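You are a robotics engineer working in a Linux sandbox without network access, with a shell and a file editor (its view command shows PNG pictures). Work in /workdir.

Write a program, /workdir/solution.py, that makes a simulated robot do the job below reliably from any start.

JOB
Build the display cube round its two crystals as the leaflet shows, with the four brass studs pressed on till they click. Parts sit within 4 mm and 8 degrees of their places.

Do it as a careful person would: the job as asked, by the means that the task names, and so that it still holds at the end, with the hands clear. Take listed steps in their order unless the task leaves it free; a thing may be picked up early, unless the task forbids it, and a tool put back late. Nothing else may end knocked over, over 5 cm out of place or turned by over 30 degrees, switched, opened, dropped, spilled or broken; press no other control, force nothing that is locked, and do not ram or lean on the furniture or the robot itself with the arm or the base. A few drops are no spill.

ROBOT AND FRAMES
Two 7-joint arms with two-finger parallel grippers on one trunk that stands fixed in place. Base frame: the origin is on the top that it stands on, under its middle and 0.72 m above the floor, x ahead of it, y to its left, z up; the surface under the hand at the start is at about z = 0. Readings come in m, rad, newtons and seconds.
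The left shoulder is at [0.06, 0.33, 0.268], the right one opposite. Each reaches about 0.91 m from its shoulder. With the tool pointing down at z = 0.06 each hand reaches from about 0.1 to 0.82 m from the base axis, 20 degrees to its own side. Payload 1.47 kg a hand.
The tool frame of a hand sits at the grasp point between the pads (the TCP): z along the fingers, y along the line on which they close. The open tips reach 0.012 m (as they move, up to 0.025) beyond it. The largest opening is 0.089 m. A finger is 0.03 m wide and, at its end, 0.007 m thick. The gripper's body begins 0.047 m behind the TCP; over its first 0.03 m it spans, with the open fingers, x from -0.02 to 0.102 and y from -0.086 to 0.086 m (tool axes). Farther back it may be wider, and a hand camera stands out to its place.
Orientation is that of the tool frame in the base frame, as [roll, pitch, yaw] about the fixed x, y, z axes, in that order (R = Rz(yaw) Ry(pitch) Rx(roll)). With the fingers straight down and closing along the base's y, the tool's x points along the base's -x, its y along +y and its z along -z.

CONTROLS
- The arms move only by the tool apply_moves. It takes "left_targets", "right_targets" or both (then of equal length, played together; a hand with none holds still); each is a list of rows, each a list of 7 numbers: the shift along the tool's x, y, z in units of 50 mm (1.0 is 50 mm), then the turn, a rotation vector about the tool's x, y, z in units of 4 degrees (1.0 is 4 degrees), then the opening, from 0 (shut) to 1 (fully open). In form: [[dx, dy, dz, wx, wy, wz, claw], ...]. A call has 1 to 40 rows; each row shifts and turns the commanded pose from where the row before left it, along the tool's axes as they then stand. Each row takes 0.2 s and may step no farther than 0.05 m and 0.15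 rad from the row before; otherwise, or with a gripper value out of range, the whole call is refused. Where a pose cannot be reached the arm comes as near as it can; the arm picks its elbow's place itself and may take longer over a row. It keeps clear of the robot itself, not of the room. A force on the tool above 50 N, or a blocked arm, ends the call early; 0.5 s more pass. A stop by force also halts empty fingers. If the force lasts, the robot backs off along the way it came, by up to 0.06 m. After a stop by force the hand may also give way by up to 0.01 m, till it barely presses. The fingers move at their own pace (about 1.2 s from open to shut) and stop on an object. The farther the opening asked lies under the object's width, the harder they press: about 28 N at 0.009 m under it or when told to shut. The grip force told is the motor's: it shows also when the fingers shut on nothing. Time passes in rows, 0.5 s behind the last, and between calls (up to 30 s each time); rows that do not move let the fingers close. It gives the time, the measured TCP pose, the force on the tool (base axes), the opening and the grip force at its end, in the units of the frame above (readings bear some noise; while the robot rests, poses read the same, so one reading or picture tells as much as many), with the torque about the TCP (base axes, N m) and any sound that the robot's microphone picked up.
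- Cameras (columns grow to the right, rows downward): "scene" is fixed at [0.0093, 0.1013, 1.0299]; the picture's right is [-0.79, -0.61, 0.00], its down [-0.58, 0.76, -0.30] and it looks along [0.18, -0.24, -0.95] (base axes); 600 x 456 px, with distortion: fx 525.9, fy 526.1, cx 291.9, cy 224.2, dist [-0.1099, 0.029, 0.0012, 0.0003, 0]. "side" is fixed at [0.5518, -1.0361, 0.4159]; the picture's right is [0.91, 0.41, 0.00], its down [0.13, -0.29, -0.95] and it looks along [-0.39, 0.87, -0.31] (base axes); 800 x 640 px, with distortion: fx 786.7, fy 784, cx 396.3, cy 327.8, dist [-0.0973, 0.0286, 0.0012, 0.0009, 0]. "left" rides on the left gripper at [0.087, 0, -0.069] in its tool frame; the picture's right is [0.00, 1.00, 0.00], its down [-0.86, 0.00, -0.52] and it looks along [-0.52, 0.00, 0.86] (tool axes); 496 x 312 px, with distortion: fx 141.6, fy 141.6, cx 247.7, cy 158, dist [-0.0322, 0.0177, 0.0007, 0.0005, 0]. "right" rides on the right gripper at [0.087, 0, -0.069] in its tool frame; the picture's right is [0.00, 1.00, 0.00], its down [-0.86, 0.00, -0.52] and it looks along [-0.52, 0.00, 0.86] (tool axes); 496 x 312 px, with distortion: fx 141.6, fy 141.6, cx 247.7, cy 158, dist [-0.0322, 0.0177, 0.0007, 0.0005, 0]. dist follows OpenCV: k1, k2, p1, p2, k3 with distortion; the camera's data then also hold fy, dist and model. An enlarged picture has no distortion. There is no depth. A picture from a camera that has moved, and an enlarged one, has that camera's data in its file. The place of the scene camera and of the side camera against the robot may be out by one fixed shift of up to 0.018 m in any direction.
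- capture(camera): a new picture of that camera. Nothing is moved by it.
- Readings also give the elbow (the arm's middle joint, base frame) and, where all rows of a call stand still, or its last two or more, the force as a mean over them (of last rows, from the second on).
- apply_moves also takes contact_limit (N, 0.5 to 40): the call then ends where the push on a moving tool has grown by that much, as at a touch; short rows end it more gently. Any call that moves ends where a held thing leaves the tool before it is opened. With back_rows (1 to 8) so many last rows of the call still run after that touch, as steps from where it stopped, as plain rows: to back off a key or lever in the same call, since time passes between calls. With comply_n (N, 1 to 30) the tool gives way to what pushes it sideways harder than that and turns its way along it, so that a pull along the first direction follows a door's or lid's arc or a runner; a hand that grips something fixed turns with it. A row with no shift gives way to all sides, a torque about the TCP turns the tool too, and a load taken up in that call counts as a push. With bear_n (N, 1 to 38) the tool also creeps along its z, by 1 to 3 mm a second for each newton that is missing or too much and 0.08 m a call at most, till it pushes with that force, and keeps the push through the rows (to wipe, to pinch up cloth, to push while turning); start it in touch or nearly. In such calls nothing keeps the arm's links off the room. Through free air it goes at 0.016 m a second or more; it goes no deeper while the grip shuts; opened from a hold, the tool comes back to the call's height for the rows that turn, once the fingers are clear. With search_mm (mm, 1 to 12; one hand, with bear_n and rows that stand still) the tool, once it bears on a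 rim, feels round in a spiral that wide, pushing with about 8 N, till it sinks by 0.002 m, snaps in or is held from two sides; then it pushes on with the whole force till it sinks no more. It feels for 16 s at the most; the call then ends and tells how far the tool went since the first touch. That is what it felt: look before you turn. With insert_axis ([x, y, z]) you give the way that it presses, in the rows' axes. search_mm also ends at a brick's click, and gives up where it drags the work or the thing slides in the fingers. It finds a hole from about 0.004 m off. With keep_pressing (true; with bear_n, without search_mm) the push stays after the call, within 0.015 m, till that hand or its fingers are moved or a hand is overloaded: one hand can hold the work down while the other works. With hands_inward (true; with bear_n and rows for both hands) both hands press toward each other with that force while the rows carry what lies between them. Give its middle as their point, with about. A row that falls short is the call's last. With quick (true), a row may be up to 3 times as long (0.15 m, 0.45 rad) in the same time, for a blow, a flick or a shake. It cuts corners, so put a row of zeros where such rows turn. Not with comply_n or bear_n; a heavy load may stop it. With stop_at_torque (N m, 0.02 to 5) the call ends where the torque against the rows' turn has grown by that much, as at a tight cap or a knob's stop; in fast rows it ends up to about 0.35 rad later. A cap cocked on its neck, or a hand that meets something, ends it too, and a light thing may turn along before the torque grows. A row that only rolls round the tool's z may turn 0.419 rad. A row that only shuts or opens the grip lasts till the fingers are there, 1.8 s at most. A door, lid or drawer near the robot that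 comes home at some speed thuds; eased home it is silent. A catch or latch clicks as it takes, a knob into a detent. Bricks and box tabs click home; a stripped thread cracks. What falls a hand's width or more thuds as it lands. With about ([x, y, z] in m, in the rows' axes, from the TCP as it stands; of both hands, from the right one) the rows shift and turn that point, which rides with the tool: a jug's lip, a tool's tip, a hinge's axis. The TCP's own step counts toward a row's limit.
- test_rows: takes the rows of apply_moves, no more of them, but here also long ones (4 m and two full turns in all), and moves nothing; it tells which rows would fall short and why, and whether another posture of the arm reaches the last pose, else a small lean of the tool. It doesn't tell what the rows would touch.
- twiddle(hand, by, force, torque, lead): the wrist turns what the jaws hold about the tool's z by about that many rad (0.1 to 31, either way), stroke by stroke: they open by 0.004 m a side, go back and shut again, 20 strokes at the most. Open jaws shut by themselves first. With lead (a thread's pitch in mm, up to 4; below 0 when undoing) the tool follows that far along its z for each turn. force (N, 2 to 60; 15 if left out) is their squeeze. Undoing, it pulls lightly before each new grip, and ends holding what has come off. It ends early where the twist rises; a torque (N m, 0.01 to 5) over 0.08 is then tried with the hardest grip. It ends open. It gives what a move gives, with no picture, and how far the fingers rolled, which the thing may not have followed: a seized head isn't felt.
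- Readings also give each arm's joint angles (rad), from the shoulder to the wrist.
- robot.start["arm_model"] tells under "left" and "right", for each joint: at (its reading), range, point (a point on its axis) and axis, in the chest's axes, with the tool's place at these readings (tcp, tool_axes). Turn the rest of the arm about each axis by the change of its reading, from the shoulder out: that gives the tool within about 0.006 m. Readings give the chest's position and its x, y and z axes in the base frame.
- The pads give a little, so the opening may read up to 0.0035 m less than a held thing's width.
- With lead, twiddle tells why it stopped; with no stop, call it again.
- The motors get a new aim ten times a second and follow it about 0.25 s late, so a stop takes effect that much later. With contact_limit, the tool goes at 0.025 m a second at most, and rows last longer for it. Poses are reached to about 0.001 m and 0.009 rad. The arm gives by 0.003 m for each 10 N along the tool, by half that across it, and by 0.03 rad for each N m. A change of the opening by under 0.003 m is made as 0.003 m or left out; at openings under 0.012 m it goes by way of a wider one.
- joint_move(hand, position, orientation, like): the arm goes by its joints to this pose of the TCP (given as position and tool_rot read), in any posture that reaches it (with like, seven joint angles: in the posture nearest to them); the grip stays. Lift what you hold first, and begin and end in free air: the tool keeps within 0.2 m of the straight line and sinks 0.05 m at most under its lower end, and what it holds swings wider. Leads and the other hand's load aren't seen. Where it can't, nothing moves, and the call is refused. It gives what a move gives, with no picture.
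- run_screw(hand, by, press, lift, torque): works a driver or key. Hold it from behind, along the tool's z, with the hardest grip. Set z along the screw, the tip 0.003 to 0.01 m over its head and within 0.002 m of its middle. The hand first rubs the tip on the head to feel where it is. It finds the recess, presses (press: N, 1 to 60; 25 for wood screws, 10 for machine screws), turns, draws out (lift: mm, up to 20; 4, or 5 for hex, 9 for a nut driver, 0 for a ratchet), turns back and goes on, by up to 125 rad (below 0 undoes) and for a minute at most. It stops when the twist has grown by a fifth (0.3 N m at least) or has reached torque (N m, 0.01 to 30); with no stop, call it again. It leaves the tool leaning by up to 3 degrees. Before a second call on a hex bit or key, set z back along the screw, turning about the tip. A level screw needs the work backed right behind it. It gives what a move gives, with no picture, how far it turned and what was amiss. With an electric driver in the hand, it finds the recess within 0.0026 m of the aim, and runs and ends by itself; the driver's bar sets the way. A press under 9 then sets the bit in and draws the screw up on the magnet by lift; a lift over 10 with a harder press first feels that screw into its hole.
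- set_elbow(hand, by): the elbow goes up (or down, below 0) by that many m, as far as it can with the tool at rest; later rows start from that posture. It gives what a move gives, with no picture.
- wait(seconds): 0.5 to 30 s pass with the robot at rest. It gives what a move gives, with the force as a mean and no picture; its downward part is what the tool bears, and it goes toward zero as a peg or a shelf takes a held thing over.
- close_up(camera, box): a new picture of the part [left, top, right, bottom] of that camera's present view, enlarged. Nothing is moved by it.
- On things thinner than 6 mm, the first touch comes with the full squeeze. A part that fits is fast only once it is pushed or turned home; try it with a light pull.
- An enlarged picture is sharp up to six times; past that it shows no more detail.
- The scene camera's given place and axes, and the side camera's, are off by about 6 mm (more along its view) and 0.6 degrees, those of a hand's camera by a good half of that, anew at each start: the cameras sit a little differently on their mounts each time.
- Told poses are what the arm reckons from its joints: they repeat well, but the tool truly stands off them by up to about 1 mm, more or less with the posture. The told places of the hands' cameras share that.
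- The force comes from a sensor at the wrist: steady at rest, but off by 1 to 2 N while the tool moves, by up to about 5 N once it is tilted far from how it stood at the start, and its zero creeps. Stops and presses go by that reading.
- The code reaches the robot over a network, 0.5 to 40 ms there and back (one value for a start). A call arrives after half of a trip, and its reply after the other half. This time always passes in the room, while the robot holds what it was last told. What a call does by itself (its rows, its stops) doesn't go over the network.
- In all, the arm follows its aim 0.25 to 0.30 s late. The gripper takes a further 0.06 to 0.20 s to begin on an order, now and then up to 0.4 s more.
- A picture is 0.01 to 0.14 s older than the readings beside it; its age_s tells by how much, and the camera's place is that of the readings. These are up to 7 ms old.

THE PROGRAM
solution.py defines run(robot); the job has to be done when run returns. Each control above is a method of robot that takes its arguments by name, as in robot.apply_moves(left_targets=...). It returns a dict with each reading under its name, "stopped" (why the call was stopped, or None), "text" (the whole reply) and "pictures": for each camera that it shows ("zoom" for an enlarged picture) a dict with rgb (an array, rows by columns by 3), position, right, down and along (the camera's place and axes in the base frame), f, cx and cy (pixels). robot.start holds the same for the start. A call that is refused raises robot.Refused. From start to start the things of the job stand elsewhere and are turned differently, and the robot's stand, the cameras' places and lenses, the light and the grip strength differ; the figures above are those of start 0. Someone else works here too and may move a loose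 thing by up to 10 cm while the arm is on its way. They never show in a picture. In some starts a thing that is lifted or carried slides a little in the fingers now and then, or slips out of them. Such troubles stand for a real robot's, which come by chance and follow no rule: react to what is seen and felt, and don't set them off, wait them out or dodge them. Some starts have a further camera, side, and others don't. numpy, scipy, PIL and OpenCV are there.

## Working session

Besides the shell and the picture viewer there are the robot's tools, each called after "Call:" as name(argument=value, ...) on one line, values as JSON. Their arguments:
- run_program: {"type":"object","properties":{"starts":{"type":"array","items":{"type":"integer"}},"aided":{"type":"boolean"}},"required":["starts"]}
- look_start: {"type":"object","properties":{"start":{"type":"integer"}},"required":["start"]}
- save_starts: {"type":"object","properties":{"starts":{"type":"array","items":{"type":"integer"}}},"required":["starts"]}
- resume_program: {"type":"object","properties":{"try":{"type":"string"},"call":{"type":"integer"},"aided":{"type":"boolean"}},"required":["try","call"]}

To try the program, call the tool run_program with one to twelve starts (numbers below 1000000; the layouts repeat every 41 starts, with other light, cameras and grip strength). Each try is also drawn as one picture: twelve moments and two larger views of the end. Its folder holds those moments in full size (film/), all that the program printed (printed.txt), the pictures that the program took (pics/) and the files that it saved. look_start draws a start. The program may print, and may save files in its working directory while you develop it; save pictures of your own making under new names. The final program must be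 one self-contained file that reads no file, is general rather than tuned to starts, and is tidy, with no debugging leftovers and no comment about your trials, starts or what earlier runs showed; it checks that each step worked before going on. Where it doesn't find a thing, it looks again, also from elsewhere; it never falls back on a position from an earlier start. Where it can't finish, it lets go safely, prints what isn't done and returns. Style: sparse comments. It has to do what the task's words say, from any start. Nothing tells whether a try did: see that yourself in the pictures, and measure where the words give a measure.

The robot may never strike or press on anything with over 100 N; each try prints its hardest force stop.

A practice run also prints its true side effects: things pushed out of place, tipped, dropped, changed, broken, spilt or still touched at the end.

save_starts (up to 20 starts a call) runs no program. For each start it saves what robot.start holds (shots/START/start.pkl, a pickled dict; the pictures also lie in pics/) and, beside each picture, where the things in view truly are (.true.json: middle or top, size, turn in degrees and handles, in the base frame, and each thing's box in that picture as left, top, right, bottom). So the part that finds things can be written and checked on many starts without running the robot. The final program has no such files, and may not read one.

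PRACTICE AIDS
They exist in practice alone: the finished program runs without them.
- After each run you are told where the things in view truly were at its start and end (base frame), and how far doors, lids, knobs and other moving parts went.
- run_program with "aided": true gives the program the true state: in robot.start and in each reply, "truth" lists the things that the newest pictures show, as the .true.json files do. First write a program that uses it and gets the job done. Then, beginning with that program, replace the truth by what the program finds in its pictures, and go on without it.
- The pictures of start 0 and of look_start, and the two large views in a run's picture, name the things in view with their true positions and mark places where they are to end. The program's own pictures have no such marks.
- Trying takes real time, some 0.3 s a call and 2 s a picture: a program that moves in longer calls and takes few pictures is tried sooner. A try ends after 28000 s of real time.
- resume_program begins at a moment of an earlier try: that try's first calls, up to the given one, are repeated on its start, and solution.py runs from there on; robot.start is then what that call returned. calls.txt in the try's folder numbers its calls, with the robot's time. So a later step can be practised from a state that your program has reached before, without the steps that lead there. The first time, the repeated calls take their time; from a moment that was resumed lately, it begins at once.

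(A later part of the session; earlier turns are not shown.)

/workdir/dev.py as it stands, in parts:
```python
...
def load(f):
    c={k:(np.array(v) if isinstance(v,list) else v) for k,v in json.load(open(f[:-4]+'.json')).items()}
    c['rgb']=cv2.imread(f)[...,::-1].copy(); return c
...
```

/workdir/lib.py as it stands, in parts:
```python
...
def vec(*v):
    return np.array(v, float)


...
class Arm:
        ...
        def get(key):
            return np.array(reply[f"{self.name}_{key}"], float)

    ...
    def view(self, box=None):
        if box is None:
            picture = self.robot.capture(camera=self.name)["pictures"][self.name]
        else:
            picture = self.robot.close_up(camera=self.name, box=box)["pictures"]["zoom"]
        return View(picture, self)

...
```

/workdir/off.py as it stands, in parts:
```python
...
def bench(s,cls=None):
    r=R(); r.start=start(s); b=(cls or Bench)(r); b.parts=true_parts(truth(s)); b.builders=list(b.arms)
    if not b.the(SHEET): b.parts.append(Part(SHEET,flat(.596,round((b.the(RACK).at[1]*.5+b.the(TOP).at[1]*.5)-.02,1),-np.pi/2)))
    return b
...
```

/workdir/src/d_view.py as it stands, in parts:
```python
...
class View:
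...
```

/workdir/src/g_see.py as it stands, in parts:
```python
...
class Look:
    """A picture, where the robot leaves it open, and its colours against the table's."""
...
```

Call:
run_program(starts=[1,3,6,7,11,13,15,18,21,24,29,36], aided=true)

```text
start 1: the program ran to its end; ended at 15 s after 42 calls; force stops 0; side effects: none; picture: runs/016_start1/film.png
truly, at the start (base frame, m): cube plinth middle [0.211, 0.047, 0.02], turned 6.0 degrees; tall crystal middle [0.354, -0.08, 0.035], turned -35.0 degrees; squat crystal middle [0.137, 0.206, 0.022], turned 0.0 degrees; mirror pane middle [0.385, 0.391, 0.066], turned -85.0 degrees; side pane middle [0.232, 0.418, 0.065], turned -85.0 degrees; side pane middle [0.238, 0.339, 0.065], turned -85.0 degrees; chrome clip middle [0.304, 0.239, 0.015], turned 113.0 degrees; chrome clip middle [0.438, 0.033, 0.015], turned -45.0 degrees; chrome clip middle [0.214, -0.216, 0.015], turned 163.0 degrees; chrome clip middle [0.114, -0.167, 0.015], turned -81.0 degrees; top pane middle [0.431, -0.267, 0.014], turned 108.0 degrees; brass stud middle [0.378, 0.185, 0.008], turned 163.0 degrees; brass stud middle [0.219, -0.062, 0.008], turned 34.0 degrees; brass stud middle [0.356, 0.043, 0.008], turned -12.0 degrees; brass stud middle [0.072, 0.018, 0.008], turned -73.0 degrees; pane holder middle [0.285, 0.383, 0.014], turned -85.0 degrees
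truly, at the end (base frame, m): cube plinth middle [0.211, 0.047, 0.02], turned 6.0 degrees; tall crystal middle [0.354, -0.08, 0.035], turned -35.0 degrees; squat crystal middle [0.137, 0.206, 0.022], turned 0.0 degrees; mirror pane middle [0.385, 0.391, 0.066], turned -85.0 degrees; side pane middle [0.232, 0.418, 0.065], turned -85.0 degrees; side pane middle [0.238, 0.339, 0.065], turned -85.0 degrees; chrome clip middle [0.304, 0.239, 0.015], turned 113.0 degrees; chrome clip middle [0.438, 0.033, 0.015], turned -45.0 degrees; chrome clip middle [0.214, -0.216, 0.015], turned 163.0 degrees; chrome clip middle [0.114, -0.167, 0.015], turned -81.0 degrees; top pane middle [0.431, -0.267, 0.014], turned 108.0 degrees; brass stud middle [0.378, 0.185, 0.008], turned 163.0 degrees; brass stud middle [0.219, -0.062, 0.008], turned 34.0 degrees; brass stud middle [0.356, 0.043, 0.008], turned -12.0 degrees; brass stud middle [0.072, 0.018, 0.008], turned -73.0 degrees; pane holder middle [0.285, 0.383, 0.014], turned -85.0 degrees

start 3: the program ran to its end; ended at 15 s after 39 calls; force stops 0; side effects: none; picture: runs/016_start3/film.png
truly, at the start (base frame, m): cube plinth middle [0.341, 0.237, 0.02], turned -92.0 degrees; tall crystal middle [0.454, 0.252, 0.035], turned -127.0 degrees; squat crystal middle [0.46, 0.403, 0.022], turned -169.0 degrees; mirror pane middle [0.355, 0.514, 0.066], turned -76.0 degrees; side pane middle [0.2, 0.517, 0.065], turned -76.0 degrees; side pane middle [0.219, 0.439, 0.065], turned -76.0 degrees; chrome clip middle [0.22, 0.236, 0.015], turned -114.0 degrees; chrome clip middle [0.387, -0.211, 0.015], turned -85.0 degrees; chrome clip middle [0.242, 0.024, 0.015], turned 18.0 degrees; chrome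 clip middle [0.245, -0.108, 0.015], turned 27.0 degrees; top pane middle [0.375, 0.012, 0.014], turned 76.0 degrees; brass stud middle [0.195, 0.317, 0.008], turned -159.0 degrees; brass stud middle [0.217, -0.041, 0.008], turned 168.0 degrees; brass stud middle [0.236, 0.072, 0.008], turned -24.0 degrees; brass stud middle [0.05, 0.059, 0.008], turned 111.0 degrees; pane holder middle [0.258, 0.49, 0.014], turned -76.0 degrees
truly, at the end (base frame, m): cube plinth middle [0.341, 0.237, 0.02], turned -92.0 degrees; tall crystal middle [0.454, 0.252, 0.035], turned -127.0 degrees; squat crystal middle [0.46, 0.403, 0.022], turned -169.0 degrees; mirror pane middle [0.355, 0.514, 0.066], turned -76.0 degrees; side pane middle [0.2, 0.517, 0.065], turned -76.0 degrees; side pane middle [0.219, 0.439, 0.065], turned -76.0 degrees; chrome clip middle [0.22, 0.236, 0.015], turned -114.0 degrees; chrome clip middle [0.387, -0.211, 0.015], turned -85.0 degrees; chrome clip middle [0.242, 0.024, 0.015], turned 18.0 degrees; chrome clip middle [0.245, -0.108, 0.015], turned 27.0 degrees; top pane middle [0.375, 0.012, 0.014], turned 76.0 degrees; brass stud middle [0.195, 0.317, 0.008], turned -159.0 degrees; brass stud middle [0.217, -0.041, 0.008], turned 168.0 degrees; brass stud middle [0.236, 0.072, 0.008], turned -24.0 degrees; brass stud middle [0.05, 0.059, 0.008], turned 111.0 degrees

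start 6: the program ran to its end; ended at 22 s after 36 calls; force stops 0; side effects: none; picture: runs/016_start6/film.png
truly, at the start (base frame, m): cube plinth middle [0.312, -0.1, 0.02], turned -90.0 degrees; tall crystal middle [0.185, -0.181, 0.035], turned 78.0 degrees; squat crystal middle [0.294, -0.28, 0.022], turned -89.0 degrees; mirror pane middle [0.395, 0.212, 0.066], turned -77.0 degrees; side pane middle [0.24, 0.217, 0.065], turned -77.0 degrees; side pane middle [0.258, 0.139, 0.065], turned -77.0 degrees; chrome clip middle [0.449, -0.057, 0.015], turned -123.0 degrees; chrome clip middle [0.429, -0.357, 0.015], turned -74.0 degrees; chrome clip middle [0.329, -0.36, 0.015], turned 62.0 degrees; chrome clip middle [0.156, -0.473, 0.015], turned 29.0 degrees; top pane middle [0.313, -0.533, 0.014], turned 0.0 degrees; brass stud middle [0.096, -0.035, 0.008], turned 110.0 degrees; brass stud middle [0.062, -0.151, 0.008], turned -110.0 degrees; brass stud middle [0.103, -0.107, 0.008], turned 31.0 degrees; brass stud middle [0.184, -0.325, 0.008], turned 36.0 degrees; short branch middle [0.232, -0.868, 0.037], turned 90.0 degrees
truly, at the end (base frame, m): cube plinth middle [0.312, -0.1, 0.02], turned -90.0 degrees; tall crystal middle [0.185, -0.181, 0.035], turned 78.0 degrees; squat crystal middle [0.294, -0.28, 0.022], turned -89.0 degrees; mirror pane middle [0.395, 0.212, 0.066], turned -77.0 degrees; side pane middle [0.24, 0.217, 0.065], turned -77.0 degrees; side pane middle [0.258, 0.139, 0.065], turned -77.0 degrees; chrome clip middle [0.449, -0.057, 0.015], turned -123.0 degrees; chrome clip middle [0.429, -0.357, 0.015], turned -74.0 degrees; chrome clip middle [0.329, -0.36, 0.015], turned 62.0 degrees; chrome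 clip middle [0.156, -0.473, 0.015], turned 29.0 degrees; top pane middle [0.313, -0.533, 0.014], turned 0.0 degrees; brass stud middle [0.096, -0.035, 0.008], turned 110.0 degrees; brass stud middle [0.062, -0.151, 0.008], turned -110.0 degrees; brass stud middle [0.103, -0.107, 0.008], turned 31.0 degrees; brass stud middle [0.184, -0.325, 0.008], turned 36.0 degrees; display cube leaflet middle [0.586, -0.018, 0.133], turned -92.0 degrees

start 7: the program ran to its end; ended at 23 s after 41 calls; force stops 0; side effects: none; picture: runs/016_start7/film.png
truly, at the start (base frame, m): cube plinth middle [0.312, 0.1, 0.02], turned -90.0 degrees; tall crystal middle [0.147, 0.071, 0.035], turned -155.0 degrees; squat crystal middle [0.423, 0.169, 0.022], turned 66.0 degrees; mirror pane middle [0.376, 0.339, 0.066], turned -112.0 degrees; side pane middle [0.251, 0.431, 0.065], turned -112.0 degrees; side pane middle [0.222, 0.357, 0.065], turned -112.0 degrees; chrome clip middle [0.177, -0.148, 0.015], turned 85.0 degrees; chrome clip middle [0.441, 0.068, 0.015], turned -131.0 degrees; chrome clip middle [0.184, -0.081, 0.015], turned 68.0 degrees; chrome clip middle [0.281, -0.245, 0.015], turned -179.0 degrees; top pane middle [0.414, -0.159, 0.014], turned -91.0 degrees; brass stud middle [0.311, -0.037, 0.008], turned -76.0 degrees; brass stud middle [0.11, -0.03, 0.008], turned 8.0 degrees; brass stud middle [0.16, -0.271, 0.008], turned 144.0 degrees; brass stud middle [0.254, -0.198, 0.008], turned 40.0 degrees; display cube leaflet middle [0.596, 0.1, 0.133], turned -90.0 degrees
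truly, at the end (base frame, m): cube plinth middle [0.312, 0.1, 0.02], turned -90.0 degrees; tall crystal middle [0.147, 0.071, 0.035], turned -155.0 degrees; squat crystal middle [0.423, 0.169, 0.022], turned 66.0 degrees; mirror pane middle [0.376, 0.339, 0.066], turned -112.0 degrees; side pane middle [0.251, 0.431, 0.065], turned -112.0 degrees; side pane middle [0.222, 0.357, 0.065], turned -112.0 degrees; chrome clip middle [0.177, -0.148, 0.015], turned 85.0 degrees; chrome clip middle [0.441, 0.068, 0.015], turned -131.0 degrees; chrome clip middle [0.184, -0.081, 0.015], turned 68.0 degrees; chrome clip middle [0.281, -0.245, 0.015], turned -179.0 degrees; top pane middle [0.414, -0.159, 0.014], turned -91.0 degrees; brass stud middle [0.311, -0.037, 0.008], turned -76.0 degrees; brass stud middle [0.11, -0.03, 0.008], turned 8.0 degrees; brass stud middle [0.16, -0.271, 0.008], turned 144.0 degrees; brass stud middle [0.254, -0.198, 0.008], turned 40.0 degrees; pane holder middle [0.283, 0.376, 0.014], turned -112.0 degrees

start 11: the program ran to its end; ended at 22 s after 43 calls; force stops 0; side effects: none; picture: runs/016_start11/film.png
truly, at the start (base frame, m): cube plinth middle [0.316, 0.22, 0.02], turned -95.0 degrees; tall crystal middle [0.376, 0.062, 0.035], turned -18.0 degrees; squat crystal middle [0.536, 0.454, 0.022], turned -94.0 degrees; mirror pane middle [0.421, 0.496, 0.066], turned -92.0 degrees; side pane middle [0.273, 0.542, 0.065], turned -92.0 degrees; side pane middle [0.27, 0.462, 0.065], turned -92.0 degrees; chrome clip middle [0.074, 0.124, 0.015], turned -86.0 degrees; chrome clip middle [0.138, 0.202, 0.015], turned 155.0 degrees; chrome clip middle [0.46, 0.079, 0.015], turned -118.0 degrees;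 chrome clip middle [0.185, 0.06, 0.015], turned 94.0 degrees; top pane middle [0.376, -0.08, 0.014], turned -79.0 degrees; brass stud middle [0.151, 0.144, 0.008], turned 69.0 degrees; brass stud middle [0.194, 0.253, 0.008], turned -132.0 degrees; brass stud middle [0.0, 0.097, 0.008], turned 178.0 degrees; brass stud middle [0.06, -0.08, 0.008], turned -100.0 degrees; display cube leaflet middle [0.596, 0.2, 0.133], turned -90.0 degrees
truly, at the end (base frame, m): cube plinth middle [0.316, 0.22, 0.02], turned -95.0 degrees; tall crystal middle [0.376, 0.062, 0.035], turned -18.0 degrees; squat crystal middle [0.536, 0.454, 0.022], turned -94.0 degrees; mirror pane middle [0.421, 0.496, 0.066], turned -92.0 degrees; side pane middle [0.273, 0.542, 0.065], turned -92.0 degrees; side pane middle [0.27, 0.462, 0.065], turned -92.0 degrees; chrome clip middle [0.074, 0.124, 0.015], turned -86.0 degrees; chrome clip middle [0.138, 0.202, 0.015], turned 155.0 degrees; chrome clip middle [0.46, 0.079, 0.015], turned -118.0 degrees; chrome clip middle [0.185, 0.06, 0.015], turned 94.0 degrees; top pane middle [0.376, -0.08, 0.014], turned -79.0 degrees; brass stud middle [0.151, 0.144, 0.008], turned 69.0 degrees; brass stud middle [0.194, 0.253, 0.008], turned -132.0 degrees; brass stud middle [0.0, 0.097, 0.008], turned 178.0 degrees; brass stud middle [0.06, -0.08, 0.008], turned -100.0 degrees

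start 13: the program ran to its end; ended at 21 s after 37 calls; force stops 0; side effects: none; picture: runs/016_start13/film.png
truly, at the start (base frame, m): cube plinth middle [0.35, 0.112, 0.02], turned -138.0 degrees; tall crystal middle [0.526, 0.183, 0.035], turned -49.0 degrees; squat crystal middle [0.427, 0.027, 0.022], turned -172.0 degrees; mirror pane middle [0.545, 0.309, 0.066], turned -133.0 degrees; side pane middle [0.462, 0.441, 0.065], turned -133.0 degrees; side pane middle [0.408, 0.382, 0.065], turned -133.0 degrees; chrome clip middle [0.162, -0.08, 0.015], turned -95.0 degrees; chrome clip middle [0.206, -0.028, 0.015], turned 147.0 degrees; chrome clip middle [0.111, 0.11, 0.015], turned 175.0 degrees; chrome clip middle [0.179, 0.157, 0.015], turned -148.0 degrees; top pane middle [0.247, -0.132, 0.014], turned -136.0 degrees; brass stud middle [0.117, -0.062, 0.008], turned 65.0 degrees; brass stud middle [0.316, 0.241, 0.008], turned 4.0 degrees; brass stud middle [0.117, -0.173, 0.008], turned -56.0 degrees; brass stud middle [0.037, -0.085, 0.008], turned 12.0 degrees; display cube leaflet middle [0.563, -0.068, 0.133], turned -135.0 degrees
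truly, at the end (base frame, m): cube plinth middle [0.35, 0.112, 0.02], turned -138.0 degrees; tall crystal middle [0.526, 0.183, 0.035], turned -49.0 degrees; squat crystal middle [0.427, 0.027, 0.022], turned -172.0 degrees; mirror pane middle [0.545, 0.309, 0.066], turned -133.0 degrees; side pane middle [0.462, 0.441, 0.065], turned -133.0 degrees; side pane middle [0.408, 0.382, 0.065], turned -133.0 degrees; chrome clip middle [0.162, -0.08, 0.015], turned -95.0 degrees; chrome clip middle [0.206, -0.028, 0.015], turned 147.0 degrees; chrome clip middle [0.111, 0.11, 0.015], turned 175.0 degrees; chrome clip middle [0.179, 0.157, 0.015], turned -148.0 degrees; top pane middle [0.247, -0.132, 0.014], turned -136.0 degrees; brass stud middle [0.117, -0.062, 0.008], turned 65.0 degrees; brass stud middle [0.316, 0.241, 0.008], turned 4.0 degrees; brass stud middle [0.117, -0.173, 0.008], turned -56.0 degrees; brass stud middle [0.037, -0.085, 0.008], turned 12.0 degrees; pane holder middle [0.471, 0.377, 0.014], turned -133.0 degrees

start 15: the program ran to its end; ended at 22 s after 42 calls; force stops 0; side effects: none; picture: runs/016_start15/film.png
truly, at the start (base frame, m): cube plinth middle [0.308, 0.39, 0.02], turned -99.0 degrees; tall crystal middle [0.429, 0.31, 0.035], turned 86.0 degrees; squat crystal middle [0.436, 0.505, 0.022], turned -89.0 degrees; mirror pane middle [0.302, 0.63, 0.066], turned -95.0 degrees; side pane middle [0.156, 0.682, 0.065], turned -95.0 degrees; side pane middle [0.149, 0.602, 0.065], turned -95.0 degrees; chrome clip middle [0.198, 0.398, 0.015], turned 140.0 degrees; chrome clip middle [0.1, 0.226, 0.015], turned 135.0 degrees; chrome clip middle [0.124, 0.479, 0.015], turned -60.0 degrees; chrome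 clip middle [0.246, 0.049, 0.015], turned -83.0 degrees; top pane middle [0.396, 0.159, 0.014], turned -92.0 degrees; brass stud middle [0.144, 0.273, 0.008], turned 87.0 degrees; brass stud middle [0.234, 0.255, 0.008], turned -76.0 degrees; brass stud middle [0.286, 0.158, 0.008], turned -15.0 degrees; brass stud middle [0.269, 0.118, 0.008], turned 19.0 degrees; pane holder middle [0.202, 0.638, 0.014], turned -95.0 degrees
truly, at the end (base frame, m): cube plinth middle [0.308, 0.39, 0.02], turned -99.0 degrees; tall crystal middle [0.429, 0.31, 0.035], turned 86.0 degrees; squat crystal middle [0.436, 0.505, 0.022], turned -89.0 degrees; mirror pane middle [0.302, 0.63, 0.066], turned -95.0 degrees; side pane middle [0.156, 0.682, 0.065], turned -95.0 degrees; side pane middle [0.149, 0.602, 0.065], turned -95.0 degrees; chrome clip middle [0.198, 0.398, 0.015], turned 140.0 degrees; chrome clip middle [0.1, 0.226, 0.015], turned 135.0 degrees; chrome clip middle [0.124, 0.479, 0.015], turned -60.0 degrees; chrome clip middle [0.246, 0.049, 0.015], turned -83.0 degrees; top pane middle [0.396, 0.159, 0.014], turned -92.0 degrees; brass stud middle [0.144, 0.273, 0.008], turned 87.0 degrees; brass stud middle [0.234, 0.255, 0.008], turned -76.0 degrees; brass stud middle [0.286, 0.158, 0.008], turned -15.0 degrees; brass stud middle [0.269, 0.118, 0.008], turned 19.0 degrees; display cube leaflet middle [0.578, 0.312, 0.133], turned -89.0 degrees

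start 18: the program ran to its end; ended at 22 s after 42 calls; force stops 0; side effects: none; picture: runs/016_start18/film.png
truly, at the start (base frame, m): cube plinth middle [0.342, 0.415, 0.02], turned -91.0 degrees; tall crystal middle [0.211, 0.442, 0.035], turned -106.0 degrees; squat crystal middle [0.449, 0.419, 0.022], turned 101.0 degrees; mirror pane middle [0.314, 0.649, 0.066], turned -104.0 degrees; side pane middle [0.179, 0.726, 0.065], turned -104.0 degrees; side pane middle [0.159, 0.648, 0.065], turned -104.0 degrees; chrome clip middle [0.29, 0.28, 0.015], turned -179.0 degrees; chrome clip middle [0.036, 0.188, 0.015], turned -51.0 degrees; chrome clip middle [0.152, 0.009, 0.015], turned -45.0 degrees; chrome clip middle [0.39, 0.199, 0.015], turned -175.0 degrees; top pane middle [0.39, 0.035, 0.014], turned -78.0 degrees; brass stud middle [0.1, 0.445, 0.008], turned 63.0 degrees; brass stud middle [0.187, 0.311, 0.008], turned 79.0 degrees; brass stud middle [0.419, 0.264, 0.008], turned 94.0 degrees; brass stud middle [0.274, 0.201, 0.008], turned -41.0 degrees; pane holder middle [0.217, 0.674, 0.014], turned -104.0 degrees
truly, at the end (base frame, m): cube plinth middle [0.342, 0.415, 0.02], turned -91.0 degrees; tall crystal middle [0.211, 0.442, 0.035], turned -106.0 degrees; squat crystal middle [0.449, 0.419, 0.022], turned 101.0 degrees; mirror pane middle [0.314, 0.649, 0.066], turned -104.0 degrees; side pane middle [0.179, 0.726, 0.065], turned -104.0 degrees; side pane middle [0.159, 0.648, 0.065], turned -104.0 degrees; chrome clip middle [0.29, 0.28, 0.015], turned -179.0 degrees; chrome clip middle [0.036, 0.188, 0.015], turned -51.0 degrees; chrome clip middle [0.152, 0.009, 0.015], turned -45.0 degrees; chrome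 clip middle [0.39, 0.199, 0.015], turned -175.0 degrees; top pane middle [0.39, 0.035, 0.014], turned -78.0 degrees; brass stud middle [0.1, 0.445, 0.008], turned 63.0 degrees; brass stud middle [0.187, 0.311, 0.008], turned 79.0 degrees; brass stud middle [0.419, 0.264, 0.008], turned 94.0 degrees; brass stud middle [0.274, 0.201, 0.008], turned -41.0 degrees; pane holder middle [0.217, 0.674, 0.014], turned -104.0 degrees

start 21: the program ran to its end; ended at 24 s after 36 calls; force stops 0; side effects: none; picture: runs/016_start21/film.png
truly, at the start (base frame, m): cube plinth middle [0.223, -0.131, 0.02], turned -19.0 degrees; tall crystal middle [0.449, -0.195, 0.035], turned 57.0 degrees; squat crystal middle [0.393, -0.105, 0.022], turned 22.0 degrees; mirror pane middle [0.403, 0.163, 0.066], turned -80.0 degrees; side pane middle [0.248, 0.175, 0.065], turned -80.0 degrees; side pane middle [0.262, 0.096, 0.065], turned -80.0 degrees; chrome clip middle [0.292, -0.283, 0.015], turned -32.0 degrees; chrome clip middle [0.394, -0.157, 0.015], turned 39.0 degrees; chrome clip middle [0.119, -0.505, 0.015], turned 159.0 degrees; chrome clip middle [0.272, -0.405, 0.015], turned 130.0 degrees; top pane middle [0.377, -0.34, 0.014], turned -90.0 degrees; brass stud middle [0.455, -0.063, 0.008], turned 169.0 degrees; brass stud middle [0.156, -0.259, 0.008], turned 58.0 degrees; brass stud middle [0.531, -0.386, 0.008], turned 47.0 degrees; brass stud middle [0.12, -0.394, 0.008], turned 103.0 degrees; display cube leaflet middle [0.596, -0.1, 0.133], turned -90.0 degrees
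truly, at the end (base frame, m): cube plinth middle [0.223, -0.131, 0.02], turned -19.0 degrees; tall crystal middle [0.449, -0.195, 0.035], turned 57.0 degrees; squat crystal middle [0.393, -0.105, 0.022], turned 22.0 degrees; mirror pane middle [0.403, 0.163, 0.066], turned -80.0 degrees; side pane middle [0.248, 0.175, 0.065], turned -80.0 degrees; side pane middle [0.262, 0.096, 0.065], turned -80.0 degrees; chrome clip middle [0.292, -0.283, 0.015], turned -32.0 degrees; chrome clip middle [0.394, -0.157, 0.015], turned 39.0 degrees; chrome clip middle [0.119, -0.505, 0.015], turned 159.0 degrees; chrome clip middle [0.272, -0.405, 0.015], turned 130.0 degrees; top pane middle [0.377, -0.34, 0.014], turned -90.0 degrees; brass stud middle [0.455, -0.063, 0.008], turned 169.0 degrees; brass stud middle [0.156, -0.259, 0.008], turned 58.0 degrees; brass stud middle [0.531, -0.386, 0.008], turned 47.0 degrees; brass stud middle [0.12, -0.394, 0.008], turned 103.0 degrees; display cube leaflet middle [0.596, -0.1, 0.133], turned -90.0 degrees

start 24: the program ran to its end; ended at 21 s after 40 calls; force stops 0; side effects: none; picture: runs/016_start24/film.png
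truly, at the start (base frame, m): cube plinth middle [0.22, 0.204, 0.02], turned 87.0 degrees; tall crystal middle [0.35, 0.244, 0.035], turned -25.0 degrees; squat crystal middle [0.377, 0.317, 0.022], turned -59.0 degrees; mirror pane middle [0.353, 0.494, 0.066], turned -87.0 degrees; side pane middle [0.201, 0.527, 0.065], turned -87.0 degrees; side pane middle [0.205, 0.447, 0.065], turned -87.0 degrees; chrome clip middle [0.239, 0.028, 0.015], turned 63.0 degrees; chrome clip middle [0.374, -0.207, 0.015], turned -36.0 degrees; chrome clip middle [0.292, -0.079, 0.015], turned -119.0 degrees; chrome clip middle [0.114, 0.119, 0.015], turned 110.0 degrees; top pane middle [0.378, 0.001, 0.014], turned -88.0 degrees; brass stud middle [0.447, 0.279, 0.008], turned -16.0 degrees; brass stud middle [0.146, 0.024, 0.008], turned 156.0 degrees; brass stud middle [0.208, -0.033, 0.008], turned 39.0 degrees; brass stud middle [0.524, -0.032, 0.008], turned -75.0 degrees; pane holder middle [0.253, 0.489, 0.014], turned -87.0 degrees
truly, at the end (base frame, m): cube plinth middle [0.22, 0.204, 0.02], turned 87.0 degrees; tall crystal middle [0.35, 0.244, 0.035], turned -25.0 degrees; squat crystal middle [0.377, 0.317, 0.022], turned -59.0 degrees; mirror pane middle [0.353, 0.494, 0.066], turned -87.0 degrees; side pane middle [0.201, 0.527, 0.065], turned -87.0 degrees; side pane middle [0.205, 0.447, 0.065], turned -87.0 degrees; chrome clip middle [0.239, 0.028, 0.015], turned 63.0 degrees; chrome clip middle [0.374, -0.207, 0.015], turned -36.0 degrees; chrome clip middle [0.292, -0.079, 0.015], turned -119.0 degrees; chrome clip middle [0.114, 0.119, 0.015], turned 110.0 degrees; top pane middle [0.378, 0.001, 0.014], turned -88.0 degrees; brass stud middle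 [0.447, 0.279, 0.008], turned -16.0 degrees; brass stud middle [0.146, 0.024, 0.008], turned 156.0 degrees; brass stud middle [0.208, -0.033, 0.008], turned 39.0 degrees; brass stud middle [0.524, -0.032, 0.008], turned -75.0 degrees; pane holder middle [0.253, 0.489, 0.014], turned -87.0 degrees

start 29: the program ran to its end; ended at 26 s after 40 calls; force stops 0; side effects: none; picture: runs/016_start29/film.png
truly, at the start (base frame, m): cube plinth middle [0.33, -0.026, 0.02], turned -90.0 degrees; tall crystal middle [0.17, 0.001, 0.035], turned 102.0 degrees; squat crystal middle [0.443, 0.058, 0.022], turned -8.0 degrees; mirror pane middle [0.369, 0.253, 0.066], turned -114.0 degrees; side pane middle [0.248, 0.35, 0.065], turned -114.0 degrees; side pane middle [0.215, 0.276, 0.065], turned -114.0 degrees; chrome clip middle [0.201, 0.123, 0.015], turned -171.0 degrees; chrome clip middle [0.149, -0.203, 0.015], turned -66.0 degrees; chrome clip middle [0.24, -0.385, 0.015], turned 137.0 degrees; chrome clip middle [0.229, -0.173, 0.015], turned 119.0 degrees; top pane middle [0.42, -0.285, 0.014], turned 88.0 degrees; brass stud middle [0.199, -0.068, 0.008], turned -74.0 degrees; brass stud middle [0.084, -0.011, 0.008], turned 170.0 degrees; brass stud middle [0.286, -0.185, 0.008], turned -83.0 degrees; brass stud middle [0.445, -0.132, 0.008], turned -110.0 degrees; display cube leaflet middle [0.596, 0.0, 0.133], turned -90.0 degrees
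truly, at the end (base frame, m): cube plinth middle [0.33, -0.026, 0.02], turned -90.0 degrees; tall crystal middle [0.17, 0.001, 0.035], turned 102.0 degrees; squat crystal middle [0.443, 0.058, 0.022], turned -8.0 degrees; mirror pane middle [0.369, 0.253, 0.066], turned -114.0 degrees; side pane middle [0.248, 0.35, 0.065], turned -114.0 degrees; side pane middle [0.215, 0.276, 0.065], turned -114.0 degrees; chrome clip middle [0.201, 0.123, 0.015], turned -171.0 degrees; chrome clip middle [0.149, -0.203, 0.015], turned -66.0 degrees; chrome clip middle [0.24, -0.385, 0.015], turned 137.0 degrees; chrome clip middle [0.229, -0.173, 0.015], turned 119.0 degrees; top pane middle [0.42, -0.285, 0.014], turned 88.0 degrees; brass stud middle [0.199, -0.068, 0.008], turned -74.0 degrees; brass stud middle [0.084, -0.011, 0.008], turned 170.0 degrees; brass stud middle [0.286, -0.185, 0.008], turned -83.0 degrees; brass stud middle [0.445, -0.132, 0.008], turned -110.0 degrees; pane holder middle [0.277, 0.293, 0.014], turned -114.0 degrees

start 36: the program ran to its end; ended at 17 s after 40 calls; force stops 0; side effects: none; picture: runs/016_start36/film.png
truly, at the start (base frame, m): cube plinth middle [0.295, 0.225, 0.02], turned -96.0 degrees; tall crystal middle [0.431, 0.235, 0.035], turned -10.0 degrees; squat crystal middle [0.422, 0.099, 0.022], turned 178.0 degrees; mirror pane middle [0.346, 0.478, 0.066], turned -93.0 degrees; side pane middle [0.198, 0.525, 0.065], turned -93.0 degrees; side pane middle [0.194, 0.445, 0.065], turned -93.0 degrees; chrome clip middle [0.161, 0.139, 0.015], turned 129.0 degrees; chrome clip middle [0.394, -0.18, 0.015], turned 106.0 degrees; chrome clip middle [0.408, 0.158, 0.015], turned -89.0 degrees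; chrome clip middle [0.229, -0.134, 0.015], turned -14.0 degrees; top pane middle [0.403, -0.049, 0.014], turned -108.0 degrees; brass stud middle [0.285, -0.003, 0.008], turned -74.0 degrees; brass stud middle [0.223, -0.048, 0.008], turned 110.0 degrees; brass stud middle [0.16, 0.291, 0.008], turned 28.0 degrees; brass stud middle [0.454, 0.172, 0.008], turned 110.0 degrees; display cube leaflet middle [0.596, 0.2, 0.133], turned -90.0 degrees
truly, at the end (base frame, m): cube plinth middle [0.295, 0.225, 0.02], turned -96.0 degrees; tall crystal middle [0.431, 0.235, 0.035], turned -10.0 degrees; squat crystal middle [0.422, 0.099, 0.022], turned 178.0 degrees; mirror pane middle [0.346, 0.478, 0.066], turned -93.0 degrees; side pane middle [0.198, 0.525, 0.065], turned -93.0 degrees; side pane middle [0.194, 0.445, 0.065], turned -93.0 degrees; chrome clip middle [0.161, 0.139, 0.015], turned 129.0 degrees; chrome clip middle [0.394, -0.18, 0.015], turned 106.0 degrees; chrome clip middle [0.408, 0.158, 0.015], turned -89.0 degrees; chrome clip middle [0.229, -0.134, 0.015], turned -14.0 degrees; top pane middle [0.403, -0.049, 0.014], turned -108.0 degrees; brass stud middle [0.285, -0.003, 0.008], turned -74.0 degrees; brass stud middle [0.223, -0.048, 0.008], turned 110.0 degrees; brass stud middle [0.16, 0.291, 0.008], turned 28.0 degrees; brass stud middle [0.454, 0.172, 0.008], turned 110.0 degrees
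```

```bash
cd /workdir
grep -h outlook runs/016_start{1,11,18}/log.txt; cat >> off.py <<'EOF'
def kept(run,s,n,b):
    arms={a.name:a for a in b.arms}; out=[]
    for d,hand,table in pickle.load(open(f'/workdir/runs/{run:03d}_start{s}/look{n}.pkl','rb')):
        v=View.__new__(View); v.__dict__.update(d); v.cache={}; v.arm=arms.get(hand); op=v.open
        l=Look(v,vec([0,0,9,0]),table); v.open=op; out.append(l)
    return out
EOF
python3 - <<'EOF'
from off import *; import mos
ims=[]
for s in (11,18):
    b=bench(s)
    for n in range(3):
        l=kept(16,s,n,b)[0]; im=l.view.rgb[...,::-1].copy(); im[~l.view.open]=im[~l.view.open]*.7+vec(0,0,70); ims.append(im)
b=bench(11); ims+=[l.view.rgb[...,::-1].copy() for l in kept(16,11,0,b)[1:7]]
mos.mos(ims,3)
EOF
```

```text
outlook right [360.0 10.3 381.0 | -165.4 -0.0 90.0] 7 285 3.5
outlook left [240.8 9.9 380.0 | -165.2 0.2 -89.9] 9 148 9.8
outlook left [240.4 401.8 380.3 | -165.6 -0.1 -0.2] 5 77 13.2
outlook right [360.0 -120.5 381.0 | -165.3 -0.0 89.9] 9 68 15.0
outlook right [349.1 110.2 380.9 | -165.3 0.0 89.7] 8 293 3.5
outlook left [230.5 240.9 380.5 | -165.3 0.1 0.1] 6 157 14.5
outlook left [231.6 -20.6 380.7 | -165.4 0.2 -89.8] 8 69 17.7
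outlook right [349.7 -151.2 380.9 | -165.1 -0.2 89.7] 6 59 21.2
outlook left [357.6 324.8 380.8 | -165.0 -0.2 90.9] 8 281 10.2
outlook left [355.2 455.9 380.9 | -165.1 0.2 91.3] 8 156 12.4
outlook right [361.8 64.9 380.8 | -165.3 -0.0 91.1] 6 107 14.8
outlook left [111.3 712.7 380.8 | -165.3 -0.1 -88.9] 4 60 21.7
```

View /tmp/m.png

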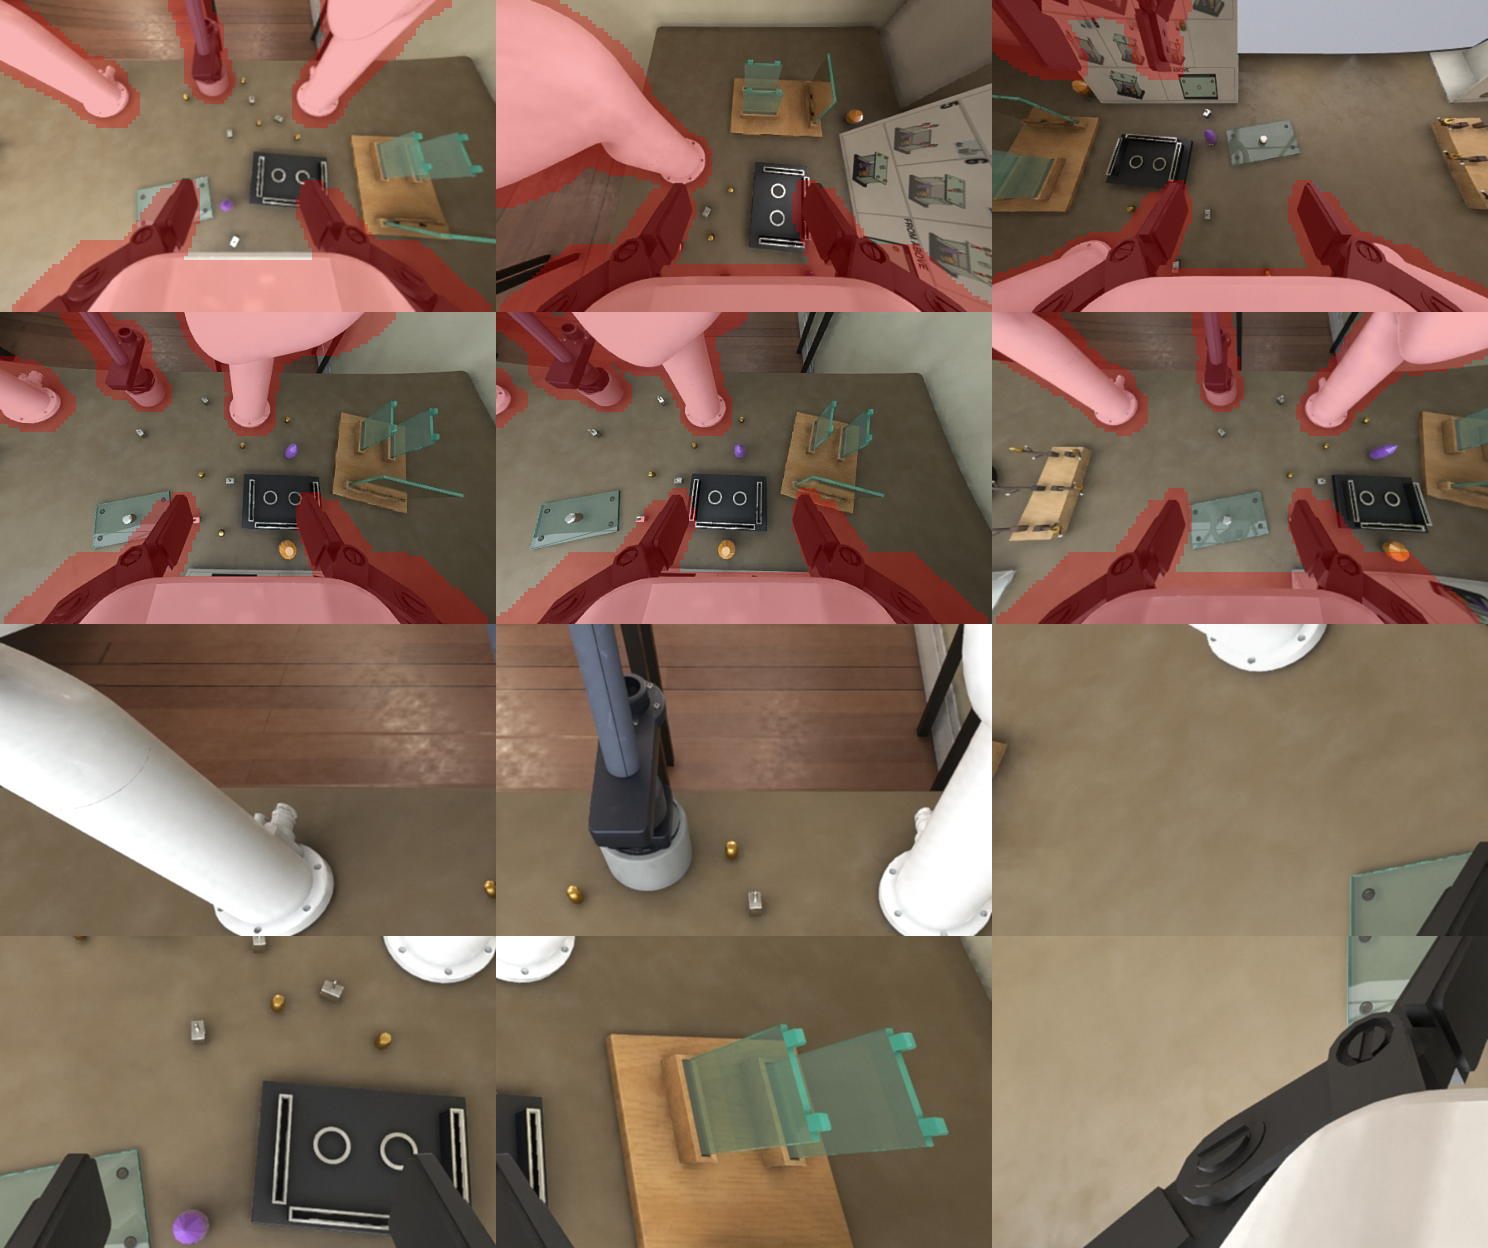

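```bash
cd /workdir; wc -l src/*.py; cat build.sh
```

```text
  179 src/a_kin.py
  219 src/b_plan.py
  124 src/c_arm.py
  261 src/d_view.py
   23 src/dbg.py
  142 src/e_parts.py
  134 src/f_world.py
   94 src/g_see.py
   84 src/h_move.py
   65 src/hh_find.py
  278 src/i_job.py
   33 src/old_stub.py
   49 src/t1.py
   18 src/t2.py
   44 src/t3.py
   21 src/t4.py
    7 src/t5.py
   25 src/thead.py
 1800 total
#!/bin/bash
cd /workdir; cat src/a_kin.py src/dbg.py $(LC_ALL=C ls src/[b-k]*_*.py) "$@" > solution.py; cp solution.py lib.py
```

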